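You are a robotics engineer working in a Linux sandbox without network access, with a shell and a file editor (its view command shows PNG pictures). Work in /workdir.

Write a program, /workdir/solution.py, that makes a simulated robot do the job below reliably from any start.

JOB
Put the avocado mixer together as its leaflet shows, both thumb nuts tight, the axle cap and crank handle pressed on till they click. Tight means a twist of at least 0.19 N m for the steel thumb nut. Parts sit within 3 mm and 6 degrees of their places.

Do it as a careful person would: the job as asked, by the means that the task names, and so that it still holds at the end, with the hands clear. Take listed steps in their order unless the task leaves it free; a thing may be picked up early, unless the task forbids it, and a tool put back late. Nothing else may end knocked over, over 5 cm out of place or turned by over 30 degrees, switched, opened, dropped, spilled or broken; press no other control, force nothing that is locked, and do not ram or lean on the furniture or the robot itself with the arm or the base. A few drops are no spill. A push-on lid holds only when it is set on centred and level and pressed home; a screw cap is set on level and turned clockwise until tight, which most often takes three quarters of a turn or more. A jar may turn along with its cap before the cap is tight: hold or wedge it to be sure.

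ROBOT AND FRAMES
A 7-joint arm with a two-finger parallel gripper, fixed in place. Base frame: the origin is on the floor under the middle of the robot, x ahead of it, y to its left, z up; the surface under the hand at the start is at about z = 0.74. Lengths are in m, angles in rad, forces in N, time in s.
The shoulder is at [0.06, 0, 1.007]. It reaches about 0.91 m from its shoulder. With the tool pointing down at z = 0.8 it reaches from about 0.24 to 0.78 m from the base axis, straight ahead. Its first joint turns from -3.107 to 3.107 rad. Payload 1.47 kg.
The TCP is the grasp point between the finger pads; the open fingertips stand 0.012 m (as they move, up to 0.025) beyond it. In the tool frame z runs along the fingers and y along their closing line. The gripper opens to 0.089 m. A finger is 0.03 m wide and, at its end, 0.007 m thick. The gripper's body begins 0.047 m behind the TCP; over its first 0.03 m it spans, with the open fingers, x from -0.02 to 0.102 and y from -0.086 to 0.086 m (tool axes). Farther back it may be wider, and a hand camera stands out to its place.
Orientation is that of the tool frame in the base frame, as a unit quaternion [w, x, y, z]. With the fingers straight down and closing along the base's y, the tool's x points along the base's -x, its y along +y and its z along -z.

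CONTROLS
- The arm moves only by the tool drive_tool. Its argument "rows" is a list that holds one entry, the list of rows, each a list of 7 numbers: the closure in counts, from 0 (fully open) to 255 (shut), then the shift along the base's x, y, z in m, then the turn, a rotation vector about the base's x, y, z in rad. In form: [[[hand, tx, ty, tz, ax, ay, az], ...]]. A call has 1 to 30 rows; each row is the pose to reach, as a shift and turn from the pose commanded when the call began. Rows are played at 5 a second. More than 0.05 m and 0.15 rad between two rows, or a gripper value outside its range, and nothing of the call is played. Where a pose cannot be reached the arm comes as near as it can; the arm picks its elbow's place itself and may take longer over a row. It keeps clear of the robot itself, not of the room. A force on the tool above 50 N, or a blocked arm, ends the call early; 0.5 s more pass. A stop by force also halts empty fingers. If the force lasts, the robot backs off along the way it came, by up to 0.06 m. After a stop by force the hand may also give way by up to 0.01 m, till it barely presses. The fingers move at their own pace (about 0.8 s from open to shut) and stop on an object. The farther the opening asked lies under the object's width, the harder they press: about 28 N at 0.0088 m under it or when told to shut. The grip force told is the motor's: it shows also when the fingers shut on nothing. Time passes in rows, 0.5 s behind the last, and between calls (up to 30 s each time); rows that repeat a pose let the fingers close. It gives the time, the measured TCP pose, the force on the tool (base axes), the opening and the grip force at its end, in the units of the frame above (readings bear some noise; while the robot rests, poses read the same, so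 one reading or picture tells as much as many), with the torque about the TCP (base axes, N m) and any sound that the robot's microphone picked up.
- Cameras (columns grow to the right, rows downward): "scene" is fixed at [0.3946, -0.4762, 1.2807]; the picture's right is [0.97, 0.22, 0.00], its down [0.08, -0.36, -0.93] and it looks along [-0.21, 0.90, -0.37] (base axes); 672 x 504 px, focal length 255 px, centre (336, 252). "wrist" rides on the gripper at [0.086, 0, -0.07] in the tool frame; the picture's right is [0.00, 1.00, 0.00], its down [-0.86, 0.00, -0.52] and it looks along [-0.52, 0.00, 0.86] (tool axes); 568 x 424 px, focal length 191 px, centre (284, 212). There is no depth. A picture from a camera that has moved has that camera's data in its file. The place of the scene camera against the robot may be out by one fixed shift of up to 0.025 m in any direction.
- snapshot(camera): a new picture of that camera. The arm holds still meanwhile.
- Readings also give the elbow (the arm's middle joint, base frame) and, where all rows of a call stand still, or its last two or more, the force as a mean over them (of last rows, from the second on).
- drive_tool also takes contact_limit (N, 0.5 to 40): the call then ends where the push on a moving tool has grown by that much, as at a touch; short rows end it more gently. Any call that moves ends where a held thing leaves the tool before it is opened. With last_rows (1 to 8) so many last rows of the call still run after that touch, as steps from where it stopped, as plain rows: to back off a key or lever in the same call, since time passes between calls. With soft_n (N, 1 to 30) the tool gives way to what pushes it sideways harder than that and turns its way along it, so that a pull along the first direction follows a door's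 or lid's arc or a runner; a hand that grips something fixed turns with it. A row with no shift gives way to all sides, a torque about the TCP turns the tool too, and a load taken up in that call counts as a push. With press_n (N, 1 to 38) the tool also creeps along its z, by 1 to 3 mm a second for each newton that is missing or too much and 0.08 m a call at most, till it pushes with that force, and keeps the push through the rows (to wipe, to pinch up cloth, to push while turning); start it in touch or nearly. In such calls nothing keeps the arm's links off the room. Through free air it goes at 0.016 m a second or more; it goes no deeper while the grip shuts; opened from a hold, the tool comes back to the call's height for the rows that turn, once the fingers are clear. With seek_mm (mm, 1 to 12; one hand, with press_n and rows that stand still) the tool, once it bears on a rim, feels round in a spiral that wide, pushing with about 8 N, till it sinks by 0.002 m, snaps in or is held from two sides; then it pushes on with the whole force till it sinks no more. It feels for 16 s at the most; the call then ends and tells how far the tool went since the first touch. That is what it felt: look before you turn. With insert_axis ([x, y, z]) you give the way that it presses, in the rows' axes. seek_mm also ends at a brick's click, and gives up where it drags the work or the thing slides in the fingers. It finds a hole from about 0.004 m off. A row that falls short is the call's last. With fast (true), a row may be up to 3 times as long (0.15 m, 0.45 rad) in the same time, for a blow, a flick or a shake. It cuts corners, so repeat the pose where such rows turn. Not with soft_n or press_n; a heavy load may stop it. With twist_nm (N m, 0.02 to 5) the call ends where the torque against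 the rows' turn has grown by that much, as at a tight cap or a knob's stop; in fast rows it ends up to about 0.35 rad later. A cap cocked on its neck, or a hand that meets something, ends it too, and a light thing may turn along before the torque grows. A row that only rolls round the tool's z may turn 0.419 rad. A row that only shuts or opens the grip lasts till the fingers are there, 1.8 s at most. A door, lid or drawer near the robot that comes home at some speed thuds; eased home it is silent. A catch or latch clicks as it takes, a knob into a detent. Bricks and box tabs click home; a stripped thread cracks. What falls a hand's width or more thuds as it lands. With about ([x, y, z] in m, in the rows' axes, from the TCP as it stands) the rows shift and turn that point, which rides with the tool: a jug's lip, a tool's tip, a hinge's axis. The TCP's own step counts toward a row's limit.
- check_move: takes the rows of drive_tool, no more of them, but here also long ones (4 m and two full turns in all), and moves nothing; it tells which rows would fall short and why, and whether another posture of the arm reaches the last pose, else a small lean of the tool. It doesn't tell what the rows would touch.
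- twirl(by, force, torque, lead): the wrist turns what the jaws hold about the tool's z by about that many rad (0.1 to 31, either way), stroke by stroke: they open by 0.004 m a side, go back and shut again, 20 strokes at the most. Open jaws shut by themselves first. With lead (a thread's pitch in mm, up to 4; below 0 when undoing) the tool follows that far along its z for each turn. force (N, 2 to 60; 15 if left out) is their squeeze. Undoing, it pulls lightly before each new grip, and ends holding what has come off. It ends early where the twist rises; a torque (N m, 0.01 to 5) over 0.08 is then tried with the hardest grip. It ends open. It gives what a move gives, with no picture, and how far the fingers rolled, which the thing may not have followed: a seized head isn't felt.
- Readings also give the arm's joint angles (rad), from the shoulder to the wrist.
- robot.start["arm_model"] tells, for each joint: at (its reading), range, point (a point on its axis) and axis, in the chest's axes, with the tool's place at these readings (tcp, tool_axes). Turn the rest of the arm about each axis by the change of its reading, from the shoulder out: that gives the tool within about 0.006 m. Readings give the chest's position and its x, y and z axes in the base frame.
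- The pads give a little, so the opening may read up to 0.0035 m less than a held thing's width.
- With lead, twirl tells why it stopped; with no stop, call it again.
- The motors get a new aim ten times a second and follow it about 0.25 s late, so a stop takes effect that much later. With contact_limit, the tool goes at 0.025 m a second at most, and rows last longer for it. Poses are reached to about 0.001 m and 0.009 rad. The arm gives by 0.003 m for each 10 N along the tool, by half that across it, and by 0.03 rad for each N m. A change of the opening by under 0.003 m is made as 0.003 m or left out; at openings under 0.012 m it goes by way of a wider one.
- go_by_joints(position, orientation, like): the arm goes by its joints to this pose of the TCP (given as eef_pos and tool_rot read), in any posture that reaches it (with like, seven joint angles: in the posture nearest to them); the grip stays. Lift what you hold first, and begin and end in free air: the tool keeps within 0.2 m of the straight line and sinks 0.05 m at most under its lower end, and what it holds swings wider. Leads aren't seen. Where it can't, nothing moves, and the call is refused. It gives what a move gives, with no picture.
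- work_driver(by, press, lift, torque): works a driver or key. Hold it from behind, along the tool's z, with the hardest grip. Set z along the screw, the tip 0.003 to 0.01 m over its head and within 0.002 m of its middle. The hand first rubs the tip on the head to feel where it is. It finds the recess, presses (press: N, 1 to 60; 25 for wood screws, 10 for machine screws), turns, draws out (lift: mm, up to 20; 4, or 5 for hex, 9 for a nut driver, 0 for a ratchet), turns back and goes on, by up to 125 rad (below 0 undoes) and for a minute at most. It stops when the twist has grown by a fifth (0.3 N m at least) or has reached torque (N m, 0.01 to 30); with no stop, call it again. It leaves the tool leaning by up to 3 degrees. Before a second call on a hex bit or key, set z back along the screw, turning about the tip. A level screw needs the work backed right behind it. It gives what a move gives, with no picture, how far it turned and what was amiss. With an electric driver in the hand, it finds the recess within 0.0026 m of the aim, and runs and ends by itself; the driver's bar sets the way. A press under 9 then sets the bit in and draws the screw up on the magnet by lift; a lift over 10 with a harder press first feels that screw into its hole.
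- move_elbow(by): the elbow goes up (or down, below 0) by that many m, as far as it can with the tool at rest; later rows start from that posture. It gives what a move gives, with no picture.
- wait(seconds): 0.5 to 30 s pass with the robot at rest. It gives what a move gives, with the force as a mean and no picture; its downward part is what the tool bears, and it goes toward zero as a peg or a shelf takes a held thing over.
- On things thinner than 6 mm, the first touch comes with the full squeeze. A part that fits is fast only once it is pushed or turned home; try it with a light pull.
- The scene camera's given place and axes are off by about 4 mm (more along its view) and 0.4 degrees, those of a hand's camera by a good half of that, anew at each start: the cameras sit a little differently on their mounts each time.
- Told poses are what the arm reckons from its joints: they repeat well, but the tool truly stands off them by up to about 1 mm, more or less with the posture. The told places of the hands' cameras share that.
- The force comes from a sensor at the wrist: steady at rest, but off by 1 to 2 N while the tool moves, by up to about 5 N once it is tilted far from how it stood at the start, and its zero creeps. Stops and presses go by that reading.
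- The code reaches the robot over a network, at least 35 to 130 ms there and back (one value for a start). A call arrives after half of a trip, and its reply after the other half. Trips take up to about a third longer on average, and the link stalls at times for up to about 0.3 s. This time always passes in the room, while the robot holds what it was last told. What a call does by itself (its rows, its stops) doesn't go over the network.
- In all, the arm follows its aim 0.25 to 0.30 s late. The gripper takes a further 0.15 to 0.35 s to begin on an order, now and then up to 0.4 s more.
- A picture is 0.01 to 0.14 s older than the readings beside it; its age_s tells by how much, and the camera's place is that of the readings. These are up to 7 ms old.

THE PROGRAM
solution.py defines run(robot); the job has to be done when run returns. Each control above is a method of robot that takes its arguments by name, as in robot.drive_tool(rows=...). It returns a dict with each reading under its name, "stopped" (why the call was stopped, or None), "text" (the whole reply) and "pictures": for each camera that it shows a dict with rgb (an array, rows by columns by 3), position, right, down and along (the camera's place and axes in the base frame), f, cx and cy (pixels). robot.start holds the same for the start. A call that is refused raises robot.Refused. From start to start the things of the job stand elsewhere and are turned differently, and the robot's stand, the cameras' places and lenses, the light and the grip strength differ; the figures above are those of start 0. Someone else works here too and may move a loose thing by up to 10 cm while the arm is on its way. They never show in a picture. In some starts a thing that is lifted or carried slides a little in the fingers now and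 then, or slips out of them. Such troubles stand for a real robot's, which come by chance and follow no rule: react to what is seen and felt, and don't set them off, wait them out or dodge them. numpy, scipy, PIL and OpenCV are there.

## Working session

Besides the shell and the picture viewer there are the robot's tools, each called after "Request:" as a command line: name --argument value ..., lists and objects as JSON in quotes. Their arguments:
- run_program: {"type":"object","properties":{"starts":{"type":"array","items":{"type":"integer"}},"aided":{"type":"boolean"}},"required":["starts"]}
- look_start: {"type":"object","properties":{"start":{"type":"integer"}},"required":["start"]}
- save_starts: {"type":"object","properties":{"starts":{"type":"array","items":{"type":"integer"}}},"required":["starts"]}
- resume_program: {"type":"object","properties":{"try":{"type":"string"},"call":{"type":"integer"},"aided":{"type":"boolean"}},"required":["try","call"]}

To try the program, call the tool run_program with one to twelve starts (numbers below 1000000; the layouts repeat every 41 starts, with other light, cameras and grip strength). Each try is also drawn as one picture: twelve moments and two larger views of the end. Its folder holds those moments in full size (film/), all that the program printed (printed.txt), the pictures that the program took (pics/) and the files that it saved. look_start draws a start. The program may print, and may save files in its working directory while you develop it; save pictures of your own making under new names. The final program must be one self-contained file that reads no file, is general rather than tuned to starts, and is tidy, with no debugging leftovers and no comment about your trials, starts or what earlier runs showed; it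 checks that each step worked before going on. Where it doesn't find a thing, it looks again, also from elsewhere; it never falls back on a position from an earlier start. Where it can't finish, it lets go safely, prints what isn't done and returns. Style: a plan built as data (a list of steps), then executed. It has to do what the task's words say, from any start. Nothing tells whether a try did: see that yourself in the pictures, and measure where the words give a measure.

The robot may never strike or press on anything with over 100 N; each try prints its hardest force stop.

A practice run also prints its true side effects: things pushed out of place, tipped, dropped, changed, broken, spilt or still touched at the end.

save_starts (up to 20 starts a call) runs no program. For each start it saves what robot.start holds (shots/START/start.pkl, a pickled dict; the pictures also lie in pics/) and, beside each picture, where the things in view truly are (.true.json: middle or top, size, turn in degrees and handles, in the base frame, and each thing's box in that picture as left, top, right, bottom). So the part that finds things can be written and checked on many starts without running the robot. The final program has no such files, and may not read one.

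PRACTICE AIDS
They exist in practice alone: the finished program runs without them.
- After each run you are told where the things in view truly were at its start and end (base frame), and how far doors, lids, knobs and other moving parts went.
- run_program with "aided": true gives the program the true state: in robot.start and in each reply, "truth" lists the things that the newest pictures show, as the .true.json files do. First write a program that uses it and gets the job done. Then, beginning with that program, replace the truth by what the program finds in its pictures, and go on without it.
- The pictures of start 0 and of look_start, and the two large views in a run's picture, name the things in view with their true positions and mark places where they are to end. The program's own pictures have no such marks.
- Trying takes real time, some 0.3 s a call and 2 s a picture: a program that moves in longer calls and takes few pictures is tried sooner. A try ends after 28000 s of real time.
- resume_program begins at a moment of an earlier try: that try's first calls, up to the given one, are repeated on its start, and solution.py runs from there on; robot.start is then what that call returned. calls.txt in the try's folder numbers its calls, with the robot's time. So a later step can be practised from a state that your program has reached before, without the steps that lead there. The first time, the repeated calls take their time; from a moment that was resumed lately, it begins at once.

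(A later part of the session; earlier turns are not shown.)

```bash
cd /workdir/dev; cat src/60_eye.py
```

```text
# ---------------------------------------------------------------- looking

CAMERA = np.array([0.086, 0.0, -0.07])
ANY_HAND = hand_skin(14 * MM, 50 * MM, FULL_OPENING)
CLOSE = (3, 2, 1.5, 1.5)
SURVEY_HEIGHT = 1.04
SURVEY_RINGS = ((0.42, 90, (62, -22), 4), (0.63, -90, (-58, 30), 5))


def first_direction(views):
    """The azimuth at which the views show green things on the blue table."""
    chart = Chart(SHOULDER, 0.9, 0.01)
    green, table = (cv2.blur(chart.shares(views, colour, [TABLE + 0.01])[0], (size, size))
                    for colour, size in (("green", 15), ("table", 41)))
    return azimuth(chart.places().reshape(-1, 3)[np.argmax(green * table)])


class Eye:
    """Takes pictures with the hand camera and keeps the bench true to them."""

    def __init__(self, pilot):
        self.pilot, self.arm, self.bench = pilot, pilot.arm, pilot.bench
        self.correction = Pose()
        self.direction = first_direction([View(picture) for picture in self.arm.robot.start["pictures"].values()])
        self.overview = []

    def shoot(self, with_load=False):
        screens = [(hand_shape(self.arm.opening), self.arm.here)]
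        if self.pilot.part and not with_load:
            screens.append((self.pilot.part.bulk, self.arm.here @ self.pilot.hold))
        return View(self.arm.robot.snapshot(camera="wrist")["pictures"]["wrist"], self.correction, screens)

    def raised(self, tool, relief):
        """The pose, raised till the hand is well clear at any opening."""
        points = np.vstack([tool(self.pilot.loaded(ANY_HAND)), forearm_skin(tool)])
        return tool.shifted(UP * max(0, relief.depth(relief.wide, points) + 13 * MM))

    def viewpoint(self, point, yaw, beyond, height, relief):
        """A tool pose with the camera that high over a point and that far beyond it, or as near to that as can be.
        Where a mast is in the way, the hand is turned so that the wrist stays ahead of it."""
        def poses(side):
            for pitch, back in ((0, 0), (14, 0), (28, 0.035), (42, 0.08)):
                level = pointing_down(np.zeros(3), side, pitch * DEG)
                camera = point + (beyond - back) * heading(side) + height * UP
                yield self.raised(level.shifted(camera - level(CAMERA)), relief)

        for tool in poses(yaw):
            if stretch(tool) < ARM_REACH:
                break
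        if not clear_of_masts(tool):
            sides = yaw + np.sign(azimuth(point)) * np.arange(6) * 25 * DEG
            tool = next((other for side in sides for other in poses(side) if reachable(other)), tool)
        return within_reach(self.raised(within_reach(tool), relief))

    def shoot_from(self, tools):
        views = []
        for tool in tools:
            self.pilot.go_over(tool, down=True)
            views.append(self.shoot())
        return views

    def look_from(self, point, bearings, distance, height):
        """Views of a point from that far off in these directions."""
        relief, outward = self.bench.relief(), azimuth(point)
        stations = [(point + distance * heading(outward + roll), outward + np.clip(roll, -2, 2))
                    for roll in np.sort(wrap(bearings - outward))]
        return self.shoot_from(self.viewpoint(station, yaw, 0, height, relief) for station, yaw in stations)

    def look_at(self, point, height=0.125):
        """Two views of a point: from above and aslant, or both from its free side if it lies beside the mixer."""
        relief, outward, away = self.bench.relief(), azimuth(point), self.bench.away_from_mixer(point)
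        if away is not None:
            return self.look_from(point, away + np.array([35, -35]) * DEG, 0.08, height)
        side = np.sign(wrap(lean_of(self.arm.aim)[1] - outward)) or 1
        return self.shoot_from(self.viewpoint(point, outward + way * 35 * DEG, beyond, height, relief)
                               for way, beyond in ((side, 0.055), (-side, 0.0)))

    def look_about(self, point):
        """Views of the table round a point, or from all sides of the mixer if that is near."""
        stand = self.bench.stand.pose
        if self.bench.away_from_mixer(at_height(point, TABLE)) is None:
            return self.look_at(at_height(point, TABLE), 0.25)
        return self.look_from(stand.p, stand.yaw + np.array([35, 145, -145, -35]) * DEG, 0.17, 0.3)

    def look_round(self):
        """Views of the whole table."""
        relief = self.bench.relief()
        tools = [pointing_down(at_height(SHOULDER + r * heading(az), SURVEY_HEIGHT), az + roll * DEG)
                 for r, roll, ends, count in SURVEY_RINGS
                 for az in np.linspace(*np.clip(self.direction + np.array(ends) * DEG, -SWEEP, SWEEP), count)]
        self.overview = self.shoot_from(within_reach(self.raised(tool, relief)) for tool in tools)
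        self.bench.note_table(self.overview)

    def find_stand(self):
        stand = self.bench.stand
        for direction in (self.direction, 45 * DEG, -45 * DEG, 110 * DEG, -110 * DEG):
            self.direction = direction
            self.look_round()
            score, pose = self.bench.search(stand, self.overview, SHOULDER + 0.45 * heading(direction), 0.6)
            if score > 0.08:
                break
        else:
            raise Trouble("the stand is nowhere to be seen")
        if abs(wrap(azimuth(pose.p) - self.direction)) > 15 * DEG:
            self.direction = azimuth(pose.p)
            self.look_round()
        things = [(stand.shape, pose, np.array([4, 4, 0.01, 0.01, 0.01, 2]))]
        self.correction = calibrate(things, best_views(self.overview, pose.p, 5))
        self.apply_correction(self.overview)
        level = upright(at_height(pose.p, TABLE), pose.yaw)
        stand.pose = refine(stand.shape, level, best_views(self.overview, pose.p, 5), ON_TABLE)

    def apply_correction(self, views):
        for view in views:
            view.pose = view.told @ self.correction

    def take_stock(self):
        """Finds all loose things in the overview and maps the rest."""
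        for part in self.bench.known(self.bench.stand):
            if not part.seat:
                part.pose = None
        self.bench.find_missing(self.overview, SHOULDER + 0.45 * heading(self.direction), 0.6)
        self.bench.note_ground(self.overview)

    def survey(self, shift):
        """Looks over the whole table anew, from places that are shifted by that angle."""
        self.direction += shift
        self.look_round()
        self.take_stock()

    def calibrate(self):
        """Finds the camera's offset by rolling the hand close over a bar."""
        bench, stand = self.bench, self.bench.stand
        for bar in (bench.parts["top plate"], bench.parts["gear deck"]):
            if bar.pose and radius(bar.middle) < 0.68:
                relief, outward = bench.relief(), azimuth(bar.middle)
                tools = [pointing_down(bar.middle + 0.06 * UP, outward + roll * DEG) for roll in (-135, -45, 45, 135)]
                views = self.shoot_from(within_reach(self.raised(tool, relief)) for tool in tools)
                if self.examine(bar, views):
                    things = [(stand.shape, stand.pose, np.array(ON_TABLE)),
                              (bar.shape, bar.pose, np.array([3, 3, 3, 2, 2, 2]))]
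                    self.correction = calibrate(things, views + best_views(self.overview, stand.pose.p, 6))
                    return self.apply_correction(self.overview)

    def examine(self, part, views):
        """Measures a part where it is thought to be. Returns whether it is there."""
        bench, spot = self.bench, part.middle
        others = nearby(bench.screens(part), spot)
        if (part.home or (part.handled and bench.over_stand(spot))) and part.pose.tilt < 10 * DEG:
            turns = [part.pose.turned(UP * angle * DEG) for angle in (range(-6, 7, 3) if part.period == HALF else [0])]
            rough = slide(part.shape, turns, views, grid(12 * MM, 1 * MM), others)
            part.pose = measure(part, rough, views, others, [part.pose.p[2]])
            shown = likeness(part, part.pose, views, others) > (0.12 if part.home else 0.05)
        else:
            views = bench.past_mixer(views) if spot[2] < LOW else views
            rough = [pose for _, pose in itertools.islice(bench.candidates(part, views, spot, 0.025, spots=2), 4)]
            rough.append(settle(part, part.pose, views, others))
            poses = [measure(part, pose, views, others, [TABLE, *part.ledges]) for pose in rough]
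            part.pose = max(poses, key=lambda pose: close_likeness(part, pose, views, others))
            score = likeness(part, part.pose, views, others)
            log("   search", part.name, "%.2f" % score)  #D
            shown = score > 0.5 or (score > 0.2 and not self.mistaken(part, score, views))
        part.fit = agreement(part.shape, part.pose, views, others)
        return shown and part.fit > 0.27

    def mistaken(self, part, score, views):
        """Whether another loose part fits better where this one is thought to be; that one is then noted there."""
        spot, kept, part.pose = part.middle, part.pose, None
        rivals = [rival for rival in self.bench.parts.values() if rival.colour == part.colour
                  and rival.shape is not part.shape and rival.grips and not (rival.seat or rival.home)]
        found = [(rival, *self.bench.search(rival, views, spot, 0.015, spots=[1])) for rival in rivals]
        part.pose = kept
        for rival, better, pose in found:
            if better > 1.1 * score and np.linalg.norm(pose(rival.shape.middle) - spot) < 0.015:
                rival.pose, rival.absent = pose, []
                return True
        return False

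    def relocate(self, part, views, centre, reach):
        """Looks for a part round a point; one that came in a holder is first sought by that."""
        bench = self.bench
        part.pose = None
        if part.home and not part.handled:
            bench.find_holder(bench.parts[part.home[0]], views, centre, reach + 0.05)
        else:
            score, pose = bench.search(part, views, centre, reach, spots=(20 if part.handled else 7, 30))
            part.pose = pose if score > 0.06 else None

    def locate(self, part):
        """Finds the exact pose of a loose part, looking ever more widely if it isn't where it was."""
        around = []
        for attempt in range(10):
            if attempt in (1, 2, 3) and part.last_seen is not None:
                around = around or self.look_about(part.last_seen)
                self.relocate(part, around, part.last_seen, 0.15 * attempt)
            elif attempt in (5, 8):
                part.absent, part.handled = [], part.handled or attempt == 8
                self.survey((5 if attempt == 5 else -10) * DEG)
            elif attempt:
                self.relocate(part, self.overview, SHOULDER + 0.45 * heading(self.direction), 0.6)
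            if part.pose:
                spot = part.middle
                if self.examine(part, self.look_at(at_height(spot, part.pose(part.shape.corners)[:, 2].max()))):
                    return self.bench.claim(part)
                log("   not at", part.name, spot.round(3), attempt)  #D
                part.pose, part.last_seen = None, spot if attempt == 0 else part.last_seen
                part.absent += [spot] if attempt else []
        raise Trouble("it is nowhere to be seen")

    def still_there(self, part):
        """Whether a new picture shows the part where it was measured.
        A place that was doubted and then measured again holds."""
        views, others = [self.shoot()], nearby(self.bench.screens(part), part.middle)
        shifts = grid(8 * MM, 0.8 * MM)
        scores = agreement(part.shape, part.pose, views, others, shifts)
        close = scores[np.linalg.norm(shifts, axis=1) < 2.5 * MM].max()
        log("   there? %.2f of %.2f, fit %.2f" % (close, scores.max(), part.fit), (shifts[scores.argmax()] / MM).round(1))  #D
        if close > max(0.85 * scores.max(), 0.45 * part.fit):
            return True
        before, part.doubted = part.doubted, part.middle
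        return before is not None and np.linalg.norm(before - part.middle) < 2 * MM

    def check_hold(self):
        """Corrects the pose of the part in the fingers, if it has slid or turned.
        Edges behind the part can mislead, so a change is judged from a second height as well."""
        pilot, arm, tool = self.pilot, self.arm, self.arm.here
        shape, pivot, believed = pilot.part.shape, pilot.grasp.contact, tool @ pilot.hold
        options = [(1.1, believed.shifted(UP * rise * MM)) for rise in (-1, 0, 1)]
        options += [(1, believed.shifted(UP * rise * MM)) for rise in (*range(-15, -2), 3, 4, 5)]
        options += [(0.925, believed.turned(tool.R[:, 1] * sign * angle * DEG, believed(pivot)).shifted(UP * rise * MM))
                    for sign in (1, -1) for angle in (3, 4.5, 6, 8, 10, 13, 16, 20) for rise in (0, -6)]
        holds, scores = [(bias, tool.inverse() @ pose) for bias, pose in options], 0
        for again in (False, True):
            view, shifts = self.shoot(with_load=True), grid(1.5 * MM, 0.75 * MM)
            scores += np.array([bias * agreement(shape, arm.here @ hold, [view], shifts=shifts).max()
                                for bias, hold in holds])
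            log("   hold %.2f %.2f" % (scores[:3].max() / 1.1 / (1 + again), scores[3:].max() / (1 + again)), *[(((q(pivot) - believed(pivot)) @ tool.R / MM).round(1), (turn_vector(q.R @ believed.R.T) @ tool.R / DEG).round(1)) for q in [options[3 + scores[3:].argmax()][1]]][0], "again" * again)  #D
            if again or scores.argmax() < 3:
                break
            arm.lift(0.025)
        pose = arm.here @ (holds[scores.argmax()][1] if scores.argmax() >= 3 else pilot.hold)
        if pilot.grasp.grip.wall:
            pose = refine(shape, pose, [view], (1, 2, 0.5, 2, 2, 0.3), pivot=pivot, axes=tool.R, reaches=CLOSE)
        pilot.hold = arm.here.inverse() @ pose
        view.clear &= 1 - view.outline([(pilot.part.bulk, pose)])
        return view

    def stand_fit(self, pose, views):
        fitted = [(part.shape, pose @ part.seat) for part in self.bench.fitted()]
        return agreement(self.bench.stand.shape, pose, views, fitted)

    def stand_stayed(self, view):
        stand = self.bench.stand
        scores = [self.stand_fit(stand.pose.shifted(shift), [view]) for shift in grid(1.5 * MM, 1.5 * MM)]
        log("   stand stayed? %.2f of %.2f" % (max(scores), stand.fit))  #D
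        return max(scores) > 0.5 * stand.fit

    def track_stand(self, views, reach=3 * MM):
        """Measures the stand anew, and seeks it farther off if it isn't within reach of where it was."""
        bench, stand = self.bench, self.bench.stand
        fitted = [(part.shape, part.pose) for part in bench.fitted()]
        angles = np.linspace(-1, 1, 2 * int(reach / (2 * MM)) + 1) * reach / 0.12
        turns = [stand.pose.turned(UP * angle) for angle in angles]
        rough = slide(stand.shape, turns, views, grid(reach, 1.5 * MM), fitted)
        pose = refine(stand.shape, rough, views, ON_TABLE, fitted)
        if self.stand_fit(pose, views) < 0.7 * stand.fit:
            found = matches(stand, views, stand.pose.p, 0.14, {TABLE: bench.searched}, [], 3)
            poses = [upright(at_height(other.p, TABLE), pose.yaw + wrap(other.yaw - pose.yaw, HALF))
                     for _, other in found]
            pose = max([pose] + [refine(stand.shape, other, views, ON_TABLE) for other in poses],
                       key=lambda option: self.stand_fit(option, views))
        jump = np.linalg.norm(pose(stand.shape.corners) - stand.pose(stand.shape.corners), axis=1).max()
        bench.move_stand(pose if jump > 1.2 * MM or not stand.fit else stand.pose.towards(pose, 0.5))
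        stand.fit = self.stand_fit(stand.pose, views)
        log("   stand jump %.1f fit %.2f" % (jump / MM, stand.fit))  #D

    def inspect(self, x=0.0, reach=3 * MM):
        """Looks at the stand, about x along it, and measures it and the parts on it that guide others."""
        bench, stand = self.bench, self.bench.stand
        top = max([TABLE + 0.12] + [part.top[2] for part in bench.fitted()])
        views = self.look_at(at_height(stand.pose(EX * x), top), 0.13)
        self.track_stand(views, reach)
        for part in bench.fitted():
            if part.name in GUIDES:
                start = upright(stand.pose(part.seat.p), part.pose.yaw)
                spread = (0.7, 0.7, 0.7, 1, 1, 5) if part.name != "gear deck" else (0.7, 0.7, 0.7, 0.5, 0.2, 0.3)
                part.pose = refine(part.shape, start, views, spread, bench.screens(part), np.zeros(3), reaches=CLOSE)
        return views

    def seated(self, part, seat, views, short=0.0):
        """Whether the views show a part on its seat, or at most that much short of it.
        Otherwise it is noted where they show it."""
        others = nearby(self.bench.screens(part), seat.p)
        starts = [slide(part.shape, [seat], views, np.arange(*heights)[:, None] * MM * UP, others)
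                  for heights in ((-4, 3), (3, 80))]
        spread = (1.5, 1.5, 2, 2, 2, 4 if part.period else 0.01)
        poses = [refine(part.shape, pose, views, spread, others) for pose in starts]
        scores = [agreement(part.shape, pose, views, others) for pose in poses]
        best = int(scores[1] > 1.15 * scores[0])
        log("   seated? %.2f %.2f" % tuple(scores), *(((p.p - seat.p) / MM).round(1) for p in poses), "tilt %.1f" % (poses[best].tilt / DEG))  #D
        shown = scores[best] > 0.26 and colour_shares(part, poses[best], views)[0, 0] > 0.18
        part.pose, part.fit = poses[best] if shown else None, scores[best]
        off, allowed = poses[best](part.shape.peak) - seat(part.shape.peak), 2.3 * MM + 0.02 * part.shape.height + short
        return shown and np.hypot(*off[:2]) < 3.5 * MM and off[2] < allowed and part.pose.tilt < 6 * DEG
```

View /tmp/a.png

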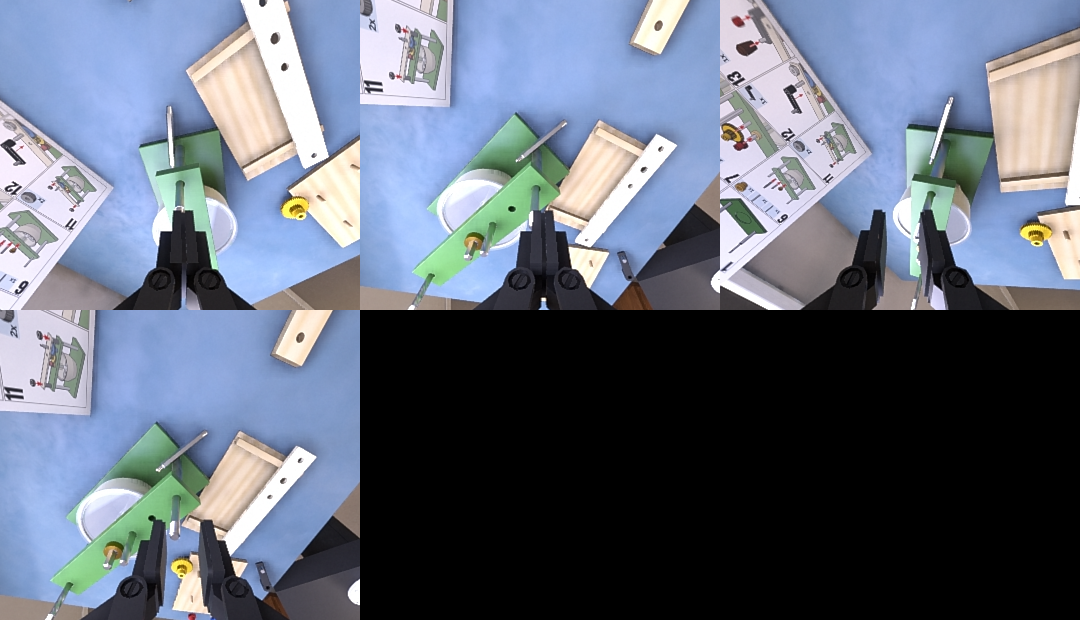

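```bash
cd /workdir/dev; cat src/35_finder.py; grep -n -A16 "axle" src/25_parts.py | head -90
```

```text
# ---------------------------------------------------------------- finding parts

class Chart:
    """A square grid of cells over the table; the first index runs along x."""

    def __init__(self, centre, reach, step):
        self.step, self.side = step, 2 * int(reach / step) + 1
        self.corner = flat(centre) - step * (self.side // 2) * (EX + EY)

    def cells(self, points):
        return np.round((points[..., :2] - self.corner[:2]) / self.step).clip(0, self.side - 1).astype(np.int32)

    def places(self):
        ticks = np.arange(self.side, dtype=np.float32) * self.step
        return self.corner.astype(np.float32) + np.stack(np.meshgrid(ticks, ticks, 0, indexing="ij"), -1)[:, :, 0]

    def around(self, centre, reach):
        mask = np.zeros((self.side, self.side), np.uint8)
        return cv2.circle(mask, self.cells(centre)[::-1].tolist(), round(reach / self.step), 1, -1) > 0

    def read(self, layer, points):
        cells = self.cells(points)
        return layer[cells[..., 0], cells[..., 1]]

    def project(self, view, image, z):
        """An image of a view as it falls on the level z."""
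        lens = np.array([[view.f, 0, view.centre[0]], [0, view.f, view.centre[1]], [0, 0, 1]])
        plane = np.array([EY * self.step, EX * self.step, at_height(self.corner, z) - view.pose.p]).T
        return cv2.warpPerspective(image, lens @ view.pose.R.T @ plane, (self.side, self.side),
                                   flags=cv2.INTER_LINEAR | cv2.WARP_INVERSE_MAP)

    def nearness(self, view):
        """A weight for each cell that grows with the size at which the view shows it."""
        rays = self.places() + (UP * TABLE - view.pose.p).astype(np.float32)
        return (rays @ view.pose.axis.astype(np.float32) > 0) / np.square(rays).sum(-1)

    def shares(self, views, colour, levels):
        """For each level, how much the views that see a cell show that colour there."""
        sums = np.zeros((len(levels), self.side, self.side, 2), np.float32)
        for view in views:
            weight = self.nearness(view)[..., None]
            image = np.dstack([view.colours[colour] * view.clear, 255 * view.clear])
            for layer, z in zip(sums, levels):
                layer += weight * self.project(view, image, z)
        return sums[..., 0] / (sums[..., 1] + 1e-3)


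WORLD = Chart(SHOULDER, 0.98, 2 * MM)


def probes(shape, rotation, step):
    """For a shape that lies so turned on the level zero: its pose, points inside it and points just beside it."""
    corners = shape.corners @ rotation.T
    low, high = corners.min(0), corners.max(0)
    ticks = [np.arange(low[i] - 3 * step, high[i] + 3 * step, step / 2) for i in (0, 1)]
    levels = low[2] + np.arange(1, np.clip(round((high[2] - low[2]) / step), 1, 14) + 1) * step - step / 2
    lattice = np.stack(np.meshgrid(*ticks, levels, indexing="ij"), -1)
    distance = shape.distance(lattice.reshape(-1, 3) @ rotation).reshape(lattice.shape[:-1])
    beside = (distance > 0.8 * step) & (distance < 2.2 * step) & (distance.min(2, keepdims=True) > 0.8 * step)
    inside = lattice[distance < max(-0.3 * step, distance.min() / 2)]
    anchor = at_height(inside[np.argmin(np.linalg.norm(inside - np.median(inside, 0), axis=1))], low[2])
    chance = np.random.default_rng(0)
    return Pose(-anchor, rotation), *(chance.permutation(points)[:60] - anchor for points in (inside, lattice[beside]))


def guesses(part, views, centre, reach, levels):
    """Rough poses of a part within reach of a point, the likeliest first, by where the views show its colour.
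    levels holds, for each height at which it may rest, the cells of the world where it may."""
    step = float(np.clip(part.shape.size / 14, 2 * MM if reach < 0.05 else 3 * MM, 6 * MM))
    layouts = [probes(part.shape, lying(*rest), step) for rest in part.rests]
    everything = np.vstack([points for _, *both in layouts for points in both])
    chart = Chart(centre, reach + np.hypot(*everything[:, :2].T).max() + 3 * step, step)
    depth = int((everything[:, 2].max() + max(levels) - min(levels)) / step) + 2
    volume = chart.shares(views, part.colour, min(levels) + step * (np.arange(depth) + 0.5))
    places = chart.places()
    searched = {level: chart.around(centre, reach) & WORLD.read(cells, places) for level, cells in levels.items()}
    found = []
    for (rest, inside, beside), level in itertools.product(layouts, levels):
        lift = round((level - min(levels)) / step)
        axial = inside[np.argmin(np.hypot(*inside[:, :2].T))]
        cells = np.flatnonzero(searched[level] & (volume[lift + int(axial[2] / step)] > 0.25))
        spots = places.reshape(-1, 3)[cells]
        span = FULL if 0.1 < rest.tilt < 3 else part.period if part.period > HEX else 1e-3
        for yaw in np.arange(0, span if len(cells) else 0, min(20 * DEG, 2 * step / part.shape.size)):
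            scores = 0
            for sign, points in ((1, inside), (-1, beside)):
                i, j, k = np.round(points @ turn(UP * yaw).T / step - (0, 0, 0.5)).astype(int).T
                scores += sign * volume.ravel()[cells[:, None] + ((k + lift) * chart.side + i) * chart.side + j].mean(1)
            for _ in range(5):
                best = np.argmax(scores)
                found.append((float(scores[best]), upright(at_height(spots[best], level), yaw) @ rest))
                scores[np.linalg.norm(spots - spots[best], axis=1) < 0.02] = -1
    return sorted((entry for entry in found if entry[0] > 0.1), key=lambda entry: -entry[0])


def alike(part, a, b, distance, angle):
    """Whether two poses of a part are about the same, its symmetry aside."""
    between = a.inverse() @ b
    return (np.linalg.norm(a(part.shape.middle) - b(part.shape.middle)) < distance and between.tilt < angle
            and (part.period <= HEX or abs(wrap(between.yaw, part.period)) < angle))


def distinct(part, ranked, spots):
    """The best guesses at so many spots, with two at the most for each way of lying there."""
    groups, apart = [], 0.9 * part.shape.size + 5 * MM
    for score, pose in ranked:
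        group = next((group for group in groups if alike(part, pose, group[0], apart, FULL)), None)
        if group is None and len(groups) < spots and score > min(0.5, 5 / spots) * ranked[0][0]:
            groups.append([pose])
        elif group and score > 0.3 * ranked[0][0]:
            kin = [other for other in group if np.allclose(other.R[2], pose.R[2])]
            if len(kin) < 2 and not any(alike(part, pose, other, 0.4 * part.shape.size, 50 * DEG) for other in kin):
                group.append(pose)
    return [pose for group in groups for pose in group]


def best_views(views, point, count):
    seeing = [view for view in views if view.open_to(point[None])[0]]
    return sorted(seeing, key=lambda view: np.linalg.norm(view.pose.p - point))[:count]


def colour_shares(part, pose, views, inward=None, outward=5 * MM):
    """The shares of the part's colour and of the table's that the views show within its outline, or in a band that far
    inward of it, and those in a band outward of it."""
    sums = np.full((2, 3), 1e-9)
    for view in views:
        inside, scale = view.outline([(part.shape, pose)]), view.f / np.linalg.norm(pose.p - view.pose.p)
        core = cv2.erode(inside, disc(max(1, round(inward * scale)))) if inward else 0
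        around = cv2.dilate(inside, disc(max(1, round(outward * scale))))
        for row, mask in zip(sums, (inside - core, around - inside)):
            shown = (mask & view.clear) > 0
            row += view.colours[part.colour][shown].sum(), view.colours["table"][shown].sum(), 255 * shown.sum()
    return sums[:, :2] / sums[:, 2:]


def filling(part, pose, views):
    """How much more of the part's colour, and less of the table's, the views show within its outline than round it.
    A fallen steel part has to stand out on all sides, as the edge of any pale thing would pass for it.
    A shaft mirrors the table, so bare table all round it may count instead."""
    inside, around = colour_shares(part, pose, views)
    own, table = inside - around
    doubt = around[0] if part.handled and part.colour == "steel" and not is_bar(part) else 0
    alone = 2 * around[1] ** 2 if part.handled and part.home else 0
    return float(np.sqrt(max(own, 0)) * max(np.sqrt(0.35 + 0.65 * max(-table, 0)) * (1 - doubt), alone))


def likeness(part, pose, views, others):
    """How well a pose fits the views in edges and colour; parts are more often found the way they come."""
    usual = abs(pose.tilt - np.hypot(*part.rests[0]) * DEG) < 10 * DEG
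    return agreement(part.shape, pose, views, others) * filling(part, pose, views) * (1 if usual else 0.93)


def close_likeness(part, pose, views, others):
    """A sharper likeness for near views, in which a round part's colour ends at its outline.
    Parts hardly come upside down."""
    own = np.subtract(*colour_shares(part, pose, views, 3 * MM, 3 * MM))[0] if part.period <= HEX else 1
    unlikely = pose.tilt > 110 * DEG and not part.handled
    return likeness(part, pose, views, others) * max(own, 0.05) * (0.45 if unlikely else 1)


def standing_fit(part, place, views):
    """The likeness of a part that stands in a holder at about that place."""
    chosen = best_views(views, place.p, 4)
    return likeness(part, slide(part.shape, [place], chosen, grid(3 * MM, 1 * MM)), chosen, ()) if chosen else 0


def is_bar(part):
    return part.period == FULL and part.shape.size > 0.1


def settle(part, pose, views, others):
    """Pulls a rough pose of a resting part onto the edges."""
    lean = 8 if 0.1 < pose.tilt < 3 else 2 if part.period == FULL else 0.01
    spin = 12 if part.period > HEX or lean == 8 else 0.01
    reach = min(0.4 * part.shape.size, 0.4 * part.shape.height + 3 * MM, 32 * MM)
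    if is_bar(part):
        lengthwise = np.vstack([grid(6 * MM, 3 * MM) + x * MM * pose.R[:, 0] for x in range(-100, 101, 10)])
        pose = slide(part.shape, [pose], views, lengthwise, others)
    pose = slide(part.shape, [pose], views, grid(reach, min(reach / 4, 3 * MM)), others)
    return refine(part.shape, pose, views, (4, 4, min(lean, 1), lean, lean, spin), others, reaches=(4, 3, 2, 1.5))


def lying(roll, pitch):
    return turn(EY * pitch * DEG) @ turn(EX * roll * DEG)


def best_phase(part, pose, views, others):
    """Turns a hexagonal part to where its corners show, and slides or turns a bar to where its holes do."""
    if part.period == HEX:
        turns = [pose.turned(pose.axis * angle * DEG) for angle in range(-30, 30, 5)]
        return slide(part.shape, turns, views, grid(0.6 * MM, 0.3 * MM), others)
    if is_bar(part):
        shifts = np.arange(-40, 40, 0.7)[:, None] * MM * pose.R[:, 0]
        return slide(part.shape, [pose, pose.turned(pose.axis * HALF)], views, shifts, others)
    return pose


def measure(part, pose, views, others, levels):
    """The exact pose of a resting part; one that seems to stand or lie flat is taken to do so."""
    shape, spin = part.shape, 5 if part.period else 0.01
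    pose = refine(shape, pose, views, (2, 2, 2, 5, 5, spin), others, axes=pose.R)
    pose = best_phase(part, pose, views, others)
    pose = refine(shape, pose, views, (1, 1, 1, 3, 3, spin), others, axes=pose.R, reaches=(2, 1.5, 1.5))
    sideways = [np.hypot(*rest) for rest in part.rests if abs(np.hypot(*rest) - 90) < 3 and part.period < FULL]
    off = min((tilt * DEG - pose.tilt for tilt in (0, 180, *sideways)), key=abs)
    if abs(off) > (20 if part.home else 8) * DEG:
        return pose
    level = pose.turned(off * heading(bearing(pose.axis) + 90 * DEG), pose(shape.middle))
    lowest = level(shape.corners)[:, 2].min()
    level = level.shifted(UP * (min(levels, key=lambda z: abs(z - lowest)) - lowest))
    spin = spin if abs(level.axis[2]) > 0.5 else 5
    level = refine(shape, level, views, (2, 2, 0.001, 0.001, 0.001, spin), others, reaches=(2, 1.5, 1.5))
    fits = agreement(shape, level, views, others) > 0.9 * agreement(shape, pose, views, others)
    sunk = part.home and pose(shape.corners)[:, 2].min() < TABLE - 1.5 * MM
    return level if fits or sunk else pose


def matches(part, views, centre, reach, levels, others, spots):
    """Poses of a part that fit the views, as (likeness, pose), the best first."""
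    found = []
    for pose in distinct(part, guesses(part, views, centre, reach, levels), spots):
        chosen = best_views(views, pose(part.shape.middle), 3)
        if chosen:
            pose = settle(part, pose, chosen, nearby(others, pose.p))
            found.append((likeness(part, pose, chosen, nearby(others, pose.p)), pose))
    return sorted(found, key=lambda entry: -entry[0])


def nearby(things, point):
    return [(shape, pose) for shape, pose in things if np.linalg.norm(pose(shape.middle) - point) < shape.size + 0.06]
9:GUIDES = ("paddle", "gear deck", "short axle", "crank axle", "crank arm")
10-ON_TABLE = (3, 3, 0.001, 0.001, 0.001, 1.5)
11-ROUND, HEX, HALF, FULL = 0.0, 60 * DEG, 180 * DEG, 360 * DEG
12-
13-
14-@dataclass
15-class Grip:
16-    """Where the pads meet a part: along a line through the point at, from one z to another, and so far apart.
17-    closings lists the directions (deg) in which they may close. wall is the slope (deg) of a thin wall that they pinch.
18-    All this holds in the part's axes, turned by the (roll, pitch) in deg of frame.
19-    doubt is the cost of an unsure grip."""
20-    span: tuple
21-    width: float
22-    closings: tuple = ALL_ROUND
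23-    at: tuple = (0, 0)
24-    wall: float = 0
25-    frame: tuple = (0, 0)
--
133:    short_axle = Shape(lathe((3, 0), (4, 1), (4, 52), (3, 53)), [], 1)
134:    crank_axle = Shape(lathe((4, 0), (4, 10)) + hex_bar(8.66, 10, 80) + lathe((3, 80), (3, 90), (2.2, 91)), [], 1)
135-    small = bored(wheel(10.3, 0, 8) + lathe((8, 8), (8, 21)), hexagon, 9.1)
136-    double = bored(lathe((8, 0), (8, 8)) + wheel(22.3, 8, 16) + wheel(10.3, 16, 26) + lathe((8, 26), (8, 36.5)),
137-                   circle, 4.1)
138-    drive = bored(lathe((8, 0), (8, 18)) + wheel(22.3, 18, 26) + lathe((8, 26), (8, 36.5)), hexagon, 9.1)
139-    sleeve = bored(lathe((8.5, 0), (8.5, 38)), circle, 5.06)
140-    nut = bored(lathe((8.9, 0), (8.9, 4.5), (13, 4.5), (13, 13.3)), circle, 4.1)
141-    crank = Shape(lathe((10, 0), (10, 26)) + box(5, 61.4, -7.4, 7.4, 18.5, 25.3)
142-                  + lathe((3.9, 25.3), (3.9, 40.5), (2.9, 42), x=52, weight=0.5), [hexagon(9, 26), hexagon(9, 0)], 1)
143-    handle = Shape(lathe((9.9, 0), (12.8, 34), (8.7, 40)), [circle(4.1, 0)], 1)
144-    cap = Shape(lathe((9, 0), (9, 12.7), (7.15, 15.4)), [circle(3.1, 0)], 1)
145-    parts = [
146-        Part("stand", "green", stand_shape(), HALF, levels=()),
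147-        Part("peg board", "wood", board, HALF, levels=(), bulk=Shape(board.blocks + pins)),
148-        Part("gear deck", "green", deck, FULL, across((2, 12), 44, 0, -35, 35, -70, 70),
149-             spare=across((2, 12), 44, -100, 100), levels=(RACK,)),
150-        Part("top plate", "steel", plate, FULL, across((-2, 6), 34, 0, -35, -70),
--
155:        Part("axle block", "wood", Shape(box(-42, 42, -18, 18, 0, 15), spacing=2), HALF, levels=()),
156-        Part("paddle", "steel", paddle, HALF, [Grip((120, 137), 8.66, FLATS), Grip((85, 105), 9.6, doubt=4)],
157-             ((92, 0), (0, 0)), [Grip((62, 85), 9.6), Grip((15, 36), 16.4)], home=("peg board", (-32, 27, 10))),
158:        Part("crank axle", "steel", crank_axle, HEX, [Grip((60, 80), 8.66, FLATS), Grip((55, 75), 9.5, doubt=4)],
159:             leaning(90, 0), [Grip((10, 30), 9.5), Grip((30, 55), 9.5)], home=("axle block", (24, 0, 6)),
160-             thin_end=Grip((86, 91), 6)),
161:        Part("short axle", "steel", short_axle, ROUND, [Grip((33, 52), 8)], leaning(90, 0),
162:             [Grip((1, 20), 8), Grip((20, 33), 8)], home=("axle block", (-24, 0, 6))),
163-        Part("double gear", "yellow", double, ROUND, [Grip((27.5, 36.5), 16)], leaning(0, 31, 50, 90, 123, 180),
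164-             [Grip((8, 16), 44.6)]),
165-        Part("drive gear", "blue", drive, HEX, [Grip((27.5, 36.5), 16)], leaning(0, 30, 53, 90, 143, 180),
166-             [Grip((18, 26), 44.6)]),
167-        Part("crank arm", "black", crank, FULL, across((8, 26), 20, 0),
168-             ((0, 19), (0, 0), (90, 0), (-90, 0), (180, -17)),
169-             [Grip((16, 26), 71.4, ENDS, (25.7, 0)), Grip((-6, 6), 6.8, SIDES, (28, -21.9), frame=(-90, 0)),
170-              Grip((0, 14), 20, ENDS)]),
171-        Part("handle", "brown", handle, ROUND, [Grip((25, 37), 25.6)], leaning(0, 85, 180), by_ends(40, 23)),
172-        Part("cap", "red", cap, ROUND, [Grip((2.5, 12.7), 18)], leaning(0, 90, 180), by_ends(15.4, 17)),
173-        Part("small gear", "red", small, HEX, [Grip((10, 21), 16)], leaning(0, 95, 180),
174-             [Grip((0, 8), 20.6), *by_ends(21, 18)]),
175-        Part("bushing", "yellow", bushing, ROUND, [Grip((11.5, 18), 22)], leaning(0, 85, 180),
176-             [Grip((10, 18), 22), *by_ends(18, 19)]),
177-        Part("first sleeve", "black", sleeve, ROUND, [Grip((22, 38), 17)], leaning(0, 90), by_ends(38, 17)),
178-        Part("second sleeve", "black", sleeve, ROUND, [Grip((22, 38), 17)], leaning(0, 90), by_ends(38, 17)),
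```

```bash
cd /workdir/dev; cat src/50_bench.py; sed -n 95,132p src/25_parts.py; cat q10.py
```

```text
# ---------------------------------------------------------------- what is known of the table

LOW = TABLE + 0.06


class Bench:
    """The parts with their poses, and the lie of the land round them."""

    def __init__(self):
        self.parts = make_parts()
        self.stand = self.parts["stand"]
        self.top = self.bare = self.searched = np.ones((WORLD.side, WORLD.side), bool)
        self.ground = np.full(self.top.shape, TABLE, np.float32)

    def known(self, *skipped):
        return [part for part in self.parts.values() if part.pose and part not in skipped]

    def fitted(self):
        return [part for part in self.known() if part.seat]

    def bulks(self, *skipped):
        return [(part.bulk, part.pose) for part in self.known(*skipped)]

    def screens(self, part):
        """The things that may hide some of a part."""
        return [(other.shape, other.pose) for other in self.known(part) if other.name != "bowl"]

    def past_mixer(self, views):
        """The views without what the mixer hides of the table."""
        fitted = [(part.bulk, part.pose) for part in self.fitted() if part.name != "bowl"]
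        return [view.past(fitted) for view in views]

    def relief(self, *skipped):
        return Relief(self.bulks(*skipped), self.ground)

    def note_table(self, views):
        """Limits the search for parts to the table top, a little overhang and what can be reached."""
        self.top = table_top(views)
        self.bare = sky(views, [], [0])[0] & self.top
        self.searched = (distance_to(self.top) < 0.03) & (distance_to(self.bare) < 0.075) & WORLD.around(SHOULDER, 0.89)

    def note_ground(self, views):
        """Maps what is no part. Where the table shows neither bare nor under a part, there is at least a low rack."""
        standing = [(shape, pose) for shape, pose in self.bulks() if pose(shape.corners)[:, 2].min() < TABLE + 5 * MM]
        self.bare |= cv2.dilate(covered(standing), disc(4)).astype(bool) & self.top
        self.bare = cv2.morphologyEx(np.uint8(self.bare), cv2.MORPH_CLOSE, disc(2)) > 0
        self.ground = carve(views, self.bulks(), self.top)
        self.ground[self.top & ~self.bare & (self.ground < TABLE + RACK * MM)] = TABLE + RACK * MM

    def room(self, *skipped):
        """How far each cell lies from anything but bare table."""
        return distance_to(~self.bare | (covered(self.bulks(*skipped)) > 0))

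    def clashes(self, part, pose):
        """Whether a part so posed would lie within another thing."""
        points = pose((part.shape.corners[::5] + part.shape.middle) / 2)
        inside = [shape.distance(other.inverse()(points)) < 1 * MM for shape, other in nearby(self.bulks(part), pose.p)]
        return bool(inside) and np.any(inside, 0).mean() > 0.3

    def levels(self, part, centre, reach):
        """The heights at which a part may rest near a point, each with the cells where it may."""
        tops = self.relief(part).exact
        slack = disc(4)
        levels = {TABLE: self.searched & (cv2.erode(tops, slack) == TABLE)}
        for level in part.ledges:
            support = np.abs(np.where(self.bare | (tops > TABLE), tops, TABLE + RACK * MM) - level) < 2 * MM
            levels[level] = self.searched & (cv2.dilate(np.uint8(support), slack) > 0)
        wanted = WORLD.around(centre, reach)
        if part.handled:
            wanted &= cv2.dilate(self.ground, slack) < LOW
        for spot in part.absent:
            wanted &= ~WORLD.around(spot, max(20 * MM, 0.7 * part.shape.size))
        return {level: cells & wanted for level, cells in levels.items() if level == TABLE or cells[wanted].any()}

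    def candidates(self, part, views, centre, reach, spots=7):
        """(likeness, pose) for a part within reach of a point and clear of the other things, the best first."""
        found = []
        for low, levels in itertools.groupby(self.levels(part, centre, reach).items(), lambda entry: entry[0] < LOW):
            usable = self.past_mixer(views) if low else views
            found += matches(part, usable, centre, reach, dict(levels), self.screens(part), spots)
        return (entry for entry in sorted(found, key=lambda entry: -entry[0]) if not self.clashes(part, entry[1]))

    def search(self, part, views, centre, reach, spots=(7, 30)):
        """The best (likeness, pose) at so many of the spots that show its colour, or at more if that is a poor one."""
        for count in spots:
            best = next(self.candidates(part, views, centre, reach, count), (0, None))
            if best[0] > 0.25:
                break
        return best

    def over_stand(self, point):
        return self.stand.shape.distance(at_height(self.stand.pose.inverse()(point), 5 * MM)[None])[0] < 0

    def away_from_mixer(self, point):
        """The bearing that leads away from the mixer, for a low point close beside it; otherwise None."""
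        x, y, _ = self.stand.pose.inverse()(point)
        away = np.array([x - np.clip(x, -0.07, 0.07), y, 0])
        if self.parts["gear deck"].seat and point[2] < TABLE + 0.11 and np.linalg.norm(away) < 0.1:
            return bearing(self.stand.pose.R @ away)
        return None

    def behind_stand(self, points):
        """Whether the mixer will stand between the robot and these points."""
        rays, stand = (points - SHOULDER)[..., :2], self.stand.pose.p
        lengths = np.linalg.norm(rays, axis=-1)
        return (lengths > radius(stand)) & (rays @ heading(azimuth(stand))[:2] > lengths * np.cos(24 * DEG))

    def move_stand(self, pose):
        """Notes a new pose of the stand, with all that is fitted to it."""
        pose = upright(at_height(pose.p, TABLE), pose.yaw)
        shift, self.stand.pose = pose @ self.stand.pose.inverse(), pose
        for part in self.fitted():
            part.pose = shift @ part.pose

    def claim(self, part):
        """Notes a part as found. If that is where its twin was thought to be, it is the twin that is missing."""
        for twin in self.known(part):
            if twin.shape is part.shape and not twin.seat and np.linalg.norm(twin.middle - part.middle) < 12 * MM:
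                twin.pose, twin.last_seen, twin.handled = None, part.last_seen, part.handled
        part.last_seen = part.middle

    def guests(self, holder):
        return [part for part in self.parts.values() if part.home and part.home[0] == holder.name and not part.handled]

    def find_holder(self, holder, views, centre, reach):
        """Finds a holder at the place and in the turn at which its parts show in it too, and notes them there."""
        guests, options = self.guests(holder), []
        for guest in guests:
            guest.pose = None
        for (score, found), spin in itertools.product(self.candidates(holder, views, centre, reach), (0, HALF)):
            pose = found.turned(UP * spin)
            places = [(guest, upright(pose(np.array(guest.home[1]) * MM), pose.yaw)) for guest in guests]
            gaps = [np.linalg.norm(flat(place.p - spot)) for guest, place in places for spot in guest.absent]
            if score > 0.05 and all(gap > 0.02 for gap in gaps):
                filled = np.mean([standing_fit(guest, place, views) for guest, place in places])
                options.append((score * filled, pose, places))
        log("   holder", holder.name, *(("%.3f" % o[0], o[1].p[:2].round(3).tolist()) for o in sorted(options, key=lambda o: -o[0])[:3]))  #D
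        if options:
            _, holder.pose, places = max(options, key=lambda option: option[0])
            for guest, place in places:
                guest.pose = place

    def find_missing(self, views, centre, reach):
        for part in self.parts.values():
            if part.pose is None and self.guests(part):
                self.find_holder(part, views, centre, reach)
            elif part.pose is None and (part.handled or not part.home):
                score, pose = self.search(part, views, centre, reach)
                part.pose = pose if score > 0.08 else None

def bored(blocks, outline, size):
    """A shape with a hole through it along z."""
    return Shape(blocks, [outline(size, 0), outline(size, blocks[-1].high[0, 2] / MM)], 1)


def wheel(r, z0, z1):
    return lathe((r, z0), (r, z1), weight=0.3)


def leaning(*pitches):
    return tuple((0, pitch) for pitch in pitches)


def by_ends(length, width):
    """The grips on the two ends of a round part that lies on its side: straight, or from corner to corner."""
    return [Grip((-4, 8), np.abs(heading(skew * DEG)) @ (length, width, 0), (skew, skew + 180), (length / 2, 0),
                 frame=(0, -90), doubt=3 * bool(skew)) for skew in (0, 30, -30, 60, -60)]


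def across(span, width, *places):
    """The grips across a bar at these places along it."""
    return [Grip(span, width, SIDES, (x, 0)) for x in places]


def make_parts():
    board = Shape(box(-100, 100, -62, 62, 0, 10), spacing=3)
    pins = [box(x - r, x + r, y - r, y + r, 10, 28)[0]
            for x, y, r in ((58, 33, 3), (-80, -31, 3), (14, -29, 3), (72, -29, 3), (-36, -34, 8), (-32, 27, 3))]
    bowl = Shape(lathe((39, 0), (56, 38), (58, 76)), [circle(55.1, 76)], 3)
    rim = [Grip((53, 76), 4.5, (angle, angle + 180), 54.3 * heading(angle * DEG)[:2], 3) for angle in ALL_ROUND]
    paddle = Shape(lathe((8.2, 0), (8.2, 58), (4.8, 58), (4.8, 118)) + box(-46, 46, -2.6, 2.6, 46, 50.5)
                   + box(-32, 32, -2.6, 2.6, 1, 5, weight=0.5)
                   + hex_bar(8.66, 118, 137) + hex_bar(8.66, 137, 140, 5.5))
    guard = Shape(lathe((13, 0), (13, 23)), [circle(6.1, 23), circle(6.1, 0), circle(60, 8)])
    deck = bar_shape(22, 12, [(-POST, 4.4), (0, 8.3), (32, 4.2), (64, 4.2), (POST, 4.4)])
    plate = bar_shape(17, 6, [(-POST, 4.4), (32, 4.6), (64, 5.5), (POST, 4.4)])
    bushing = bored(lathe((8, 0), (8, 10), (11, 10), (11, 18)), circle, 5.1)
# offline: fetch of a shaft dropped at random spots along its way: q10.py k N run...
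from rl import *
import tf; tf.log=log=lambda *a:None
from multiprocessing import Pool
def lie(part,rest,yaw,at):
    p=Pose(R=turn(UP*yaw)@lying(*rest))
    return p.shifted(at_height(at,TABLE)-at_height(p(part.shape.middle),p(part.shape.corners)[:,2].min()))
class Done(Exception): pass
def fetch(B,k,pose):
    step=PLAN[k]; part=B.parts[step.part]; part.pose=pose; part.handled=True; part.failed=[]; part.absent=[]
    F=Fitter.__new__(Fitter); F.bench=B; F.planner=Planner(B); st={'n':''}
    class E:
        def locate(s,p): pass
        def survey(s,a): raise Done
    F.eye=E()
    def pick(p,g): st['g']=g
    def put(tool):
        q=tool@st['g'].tool.inverse()
        if q.tilt<part.shape.tipping*.6: q=q.turned(turn_vector(turn_between(q.axis,UP)))
        part.pose=q.shifted(UP*(TABLE-q(part.shape.corners)[:,2].min())); st['n']+='u' if q.tilt<.3 else 'l'
    def tell(p):
        k=p.pose
        for p.pose in (k,k.turned(UP*HALF,p.middle)):
            if F.planner.to_pinch(p,p.thin_end): p.pose=k; return True
        p.pose=k; st['n']+='?'
    F.pick,F.put_down,F.tell_ends,F.draw_near=pick,put,tell,lambda:None
    try: F.fetch(part,step); return st['n']+'+'
    except (Done,Trouble): return st['n']+'-FAIL'
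k,N=map(int,sys.argv[1:3])
def one(run):
    cv2.setNumThreads(1); B,c,s=state(run,k); part=B.parts[PLAN[k].part]; a,b=part.middle,B.stand.pose.p; rng=np.random.default_rng(1); out=[]
    room=B.room(part); R=B.relief(part)
    while len(out)<N:
        at=a+(b-a)*rng.uniform(0,.9)+rng.normal(0,.03,3); pose=lie(part,part.rests[0],rng.uniform(0,FULL),at); pts=pose(part.shape.skin)
        low=covered([(sh,po) for sh,po in B.bulks(part) if po(sh.corners)[:,2].min()<TABLE+.005 and sh is not B.parts['bowl'].shape])
        if WORLD.read(low,pts).any() or not WORLD.read(B.bare,pts).all(): continue
        out.append(fetch(B,k,pose))
    return run[4:],' '.join(out)
with Pool(2) as p:
    for r in p.imap(one,sys.argv[3:]): print(PLAN[k].part,*r,flush=True)
```

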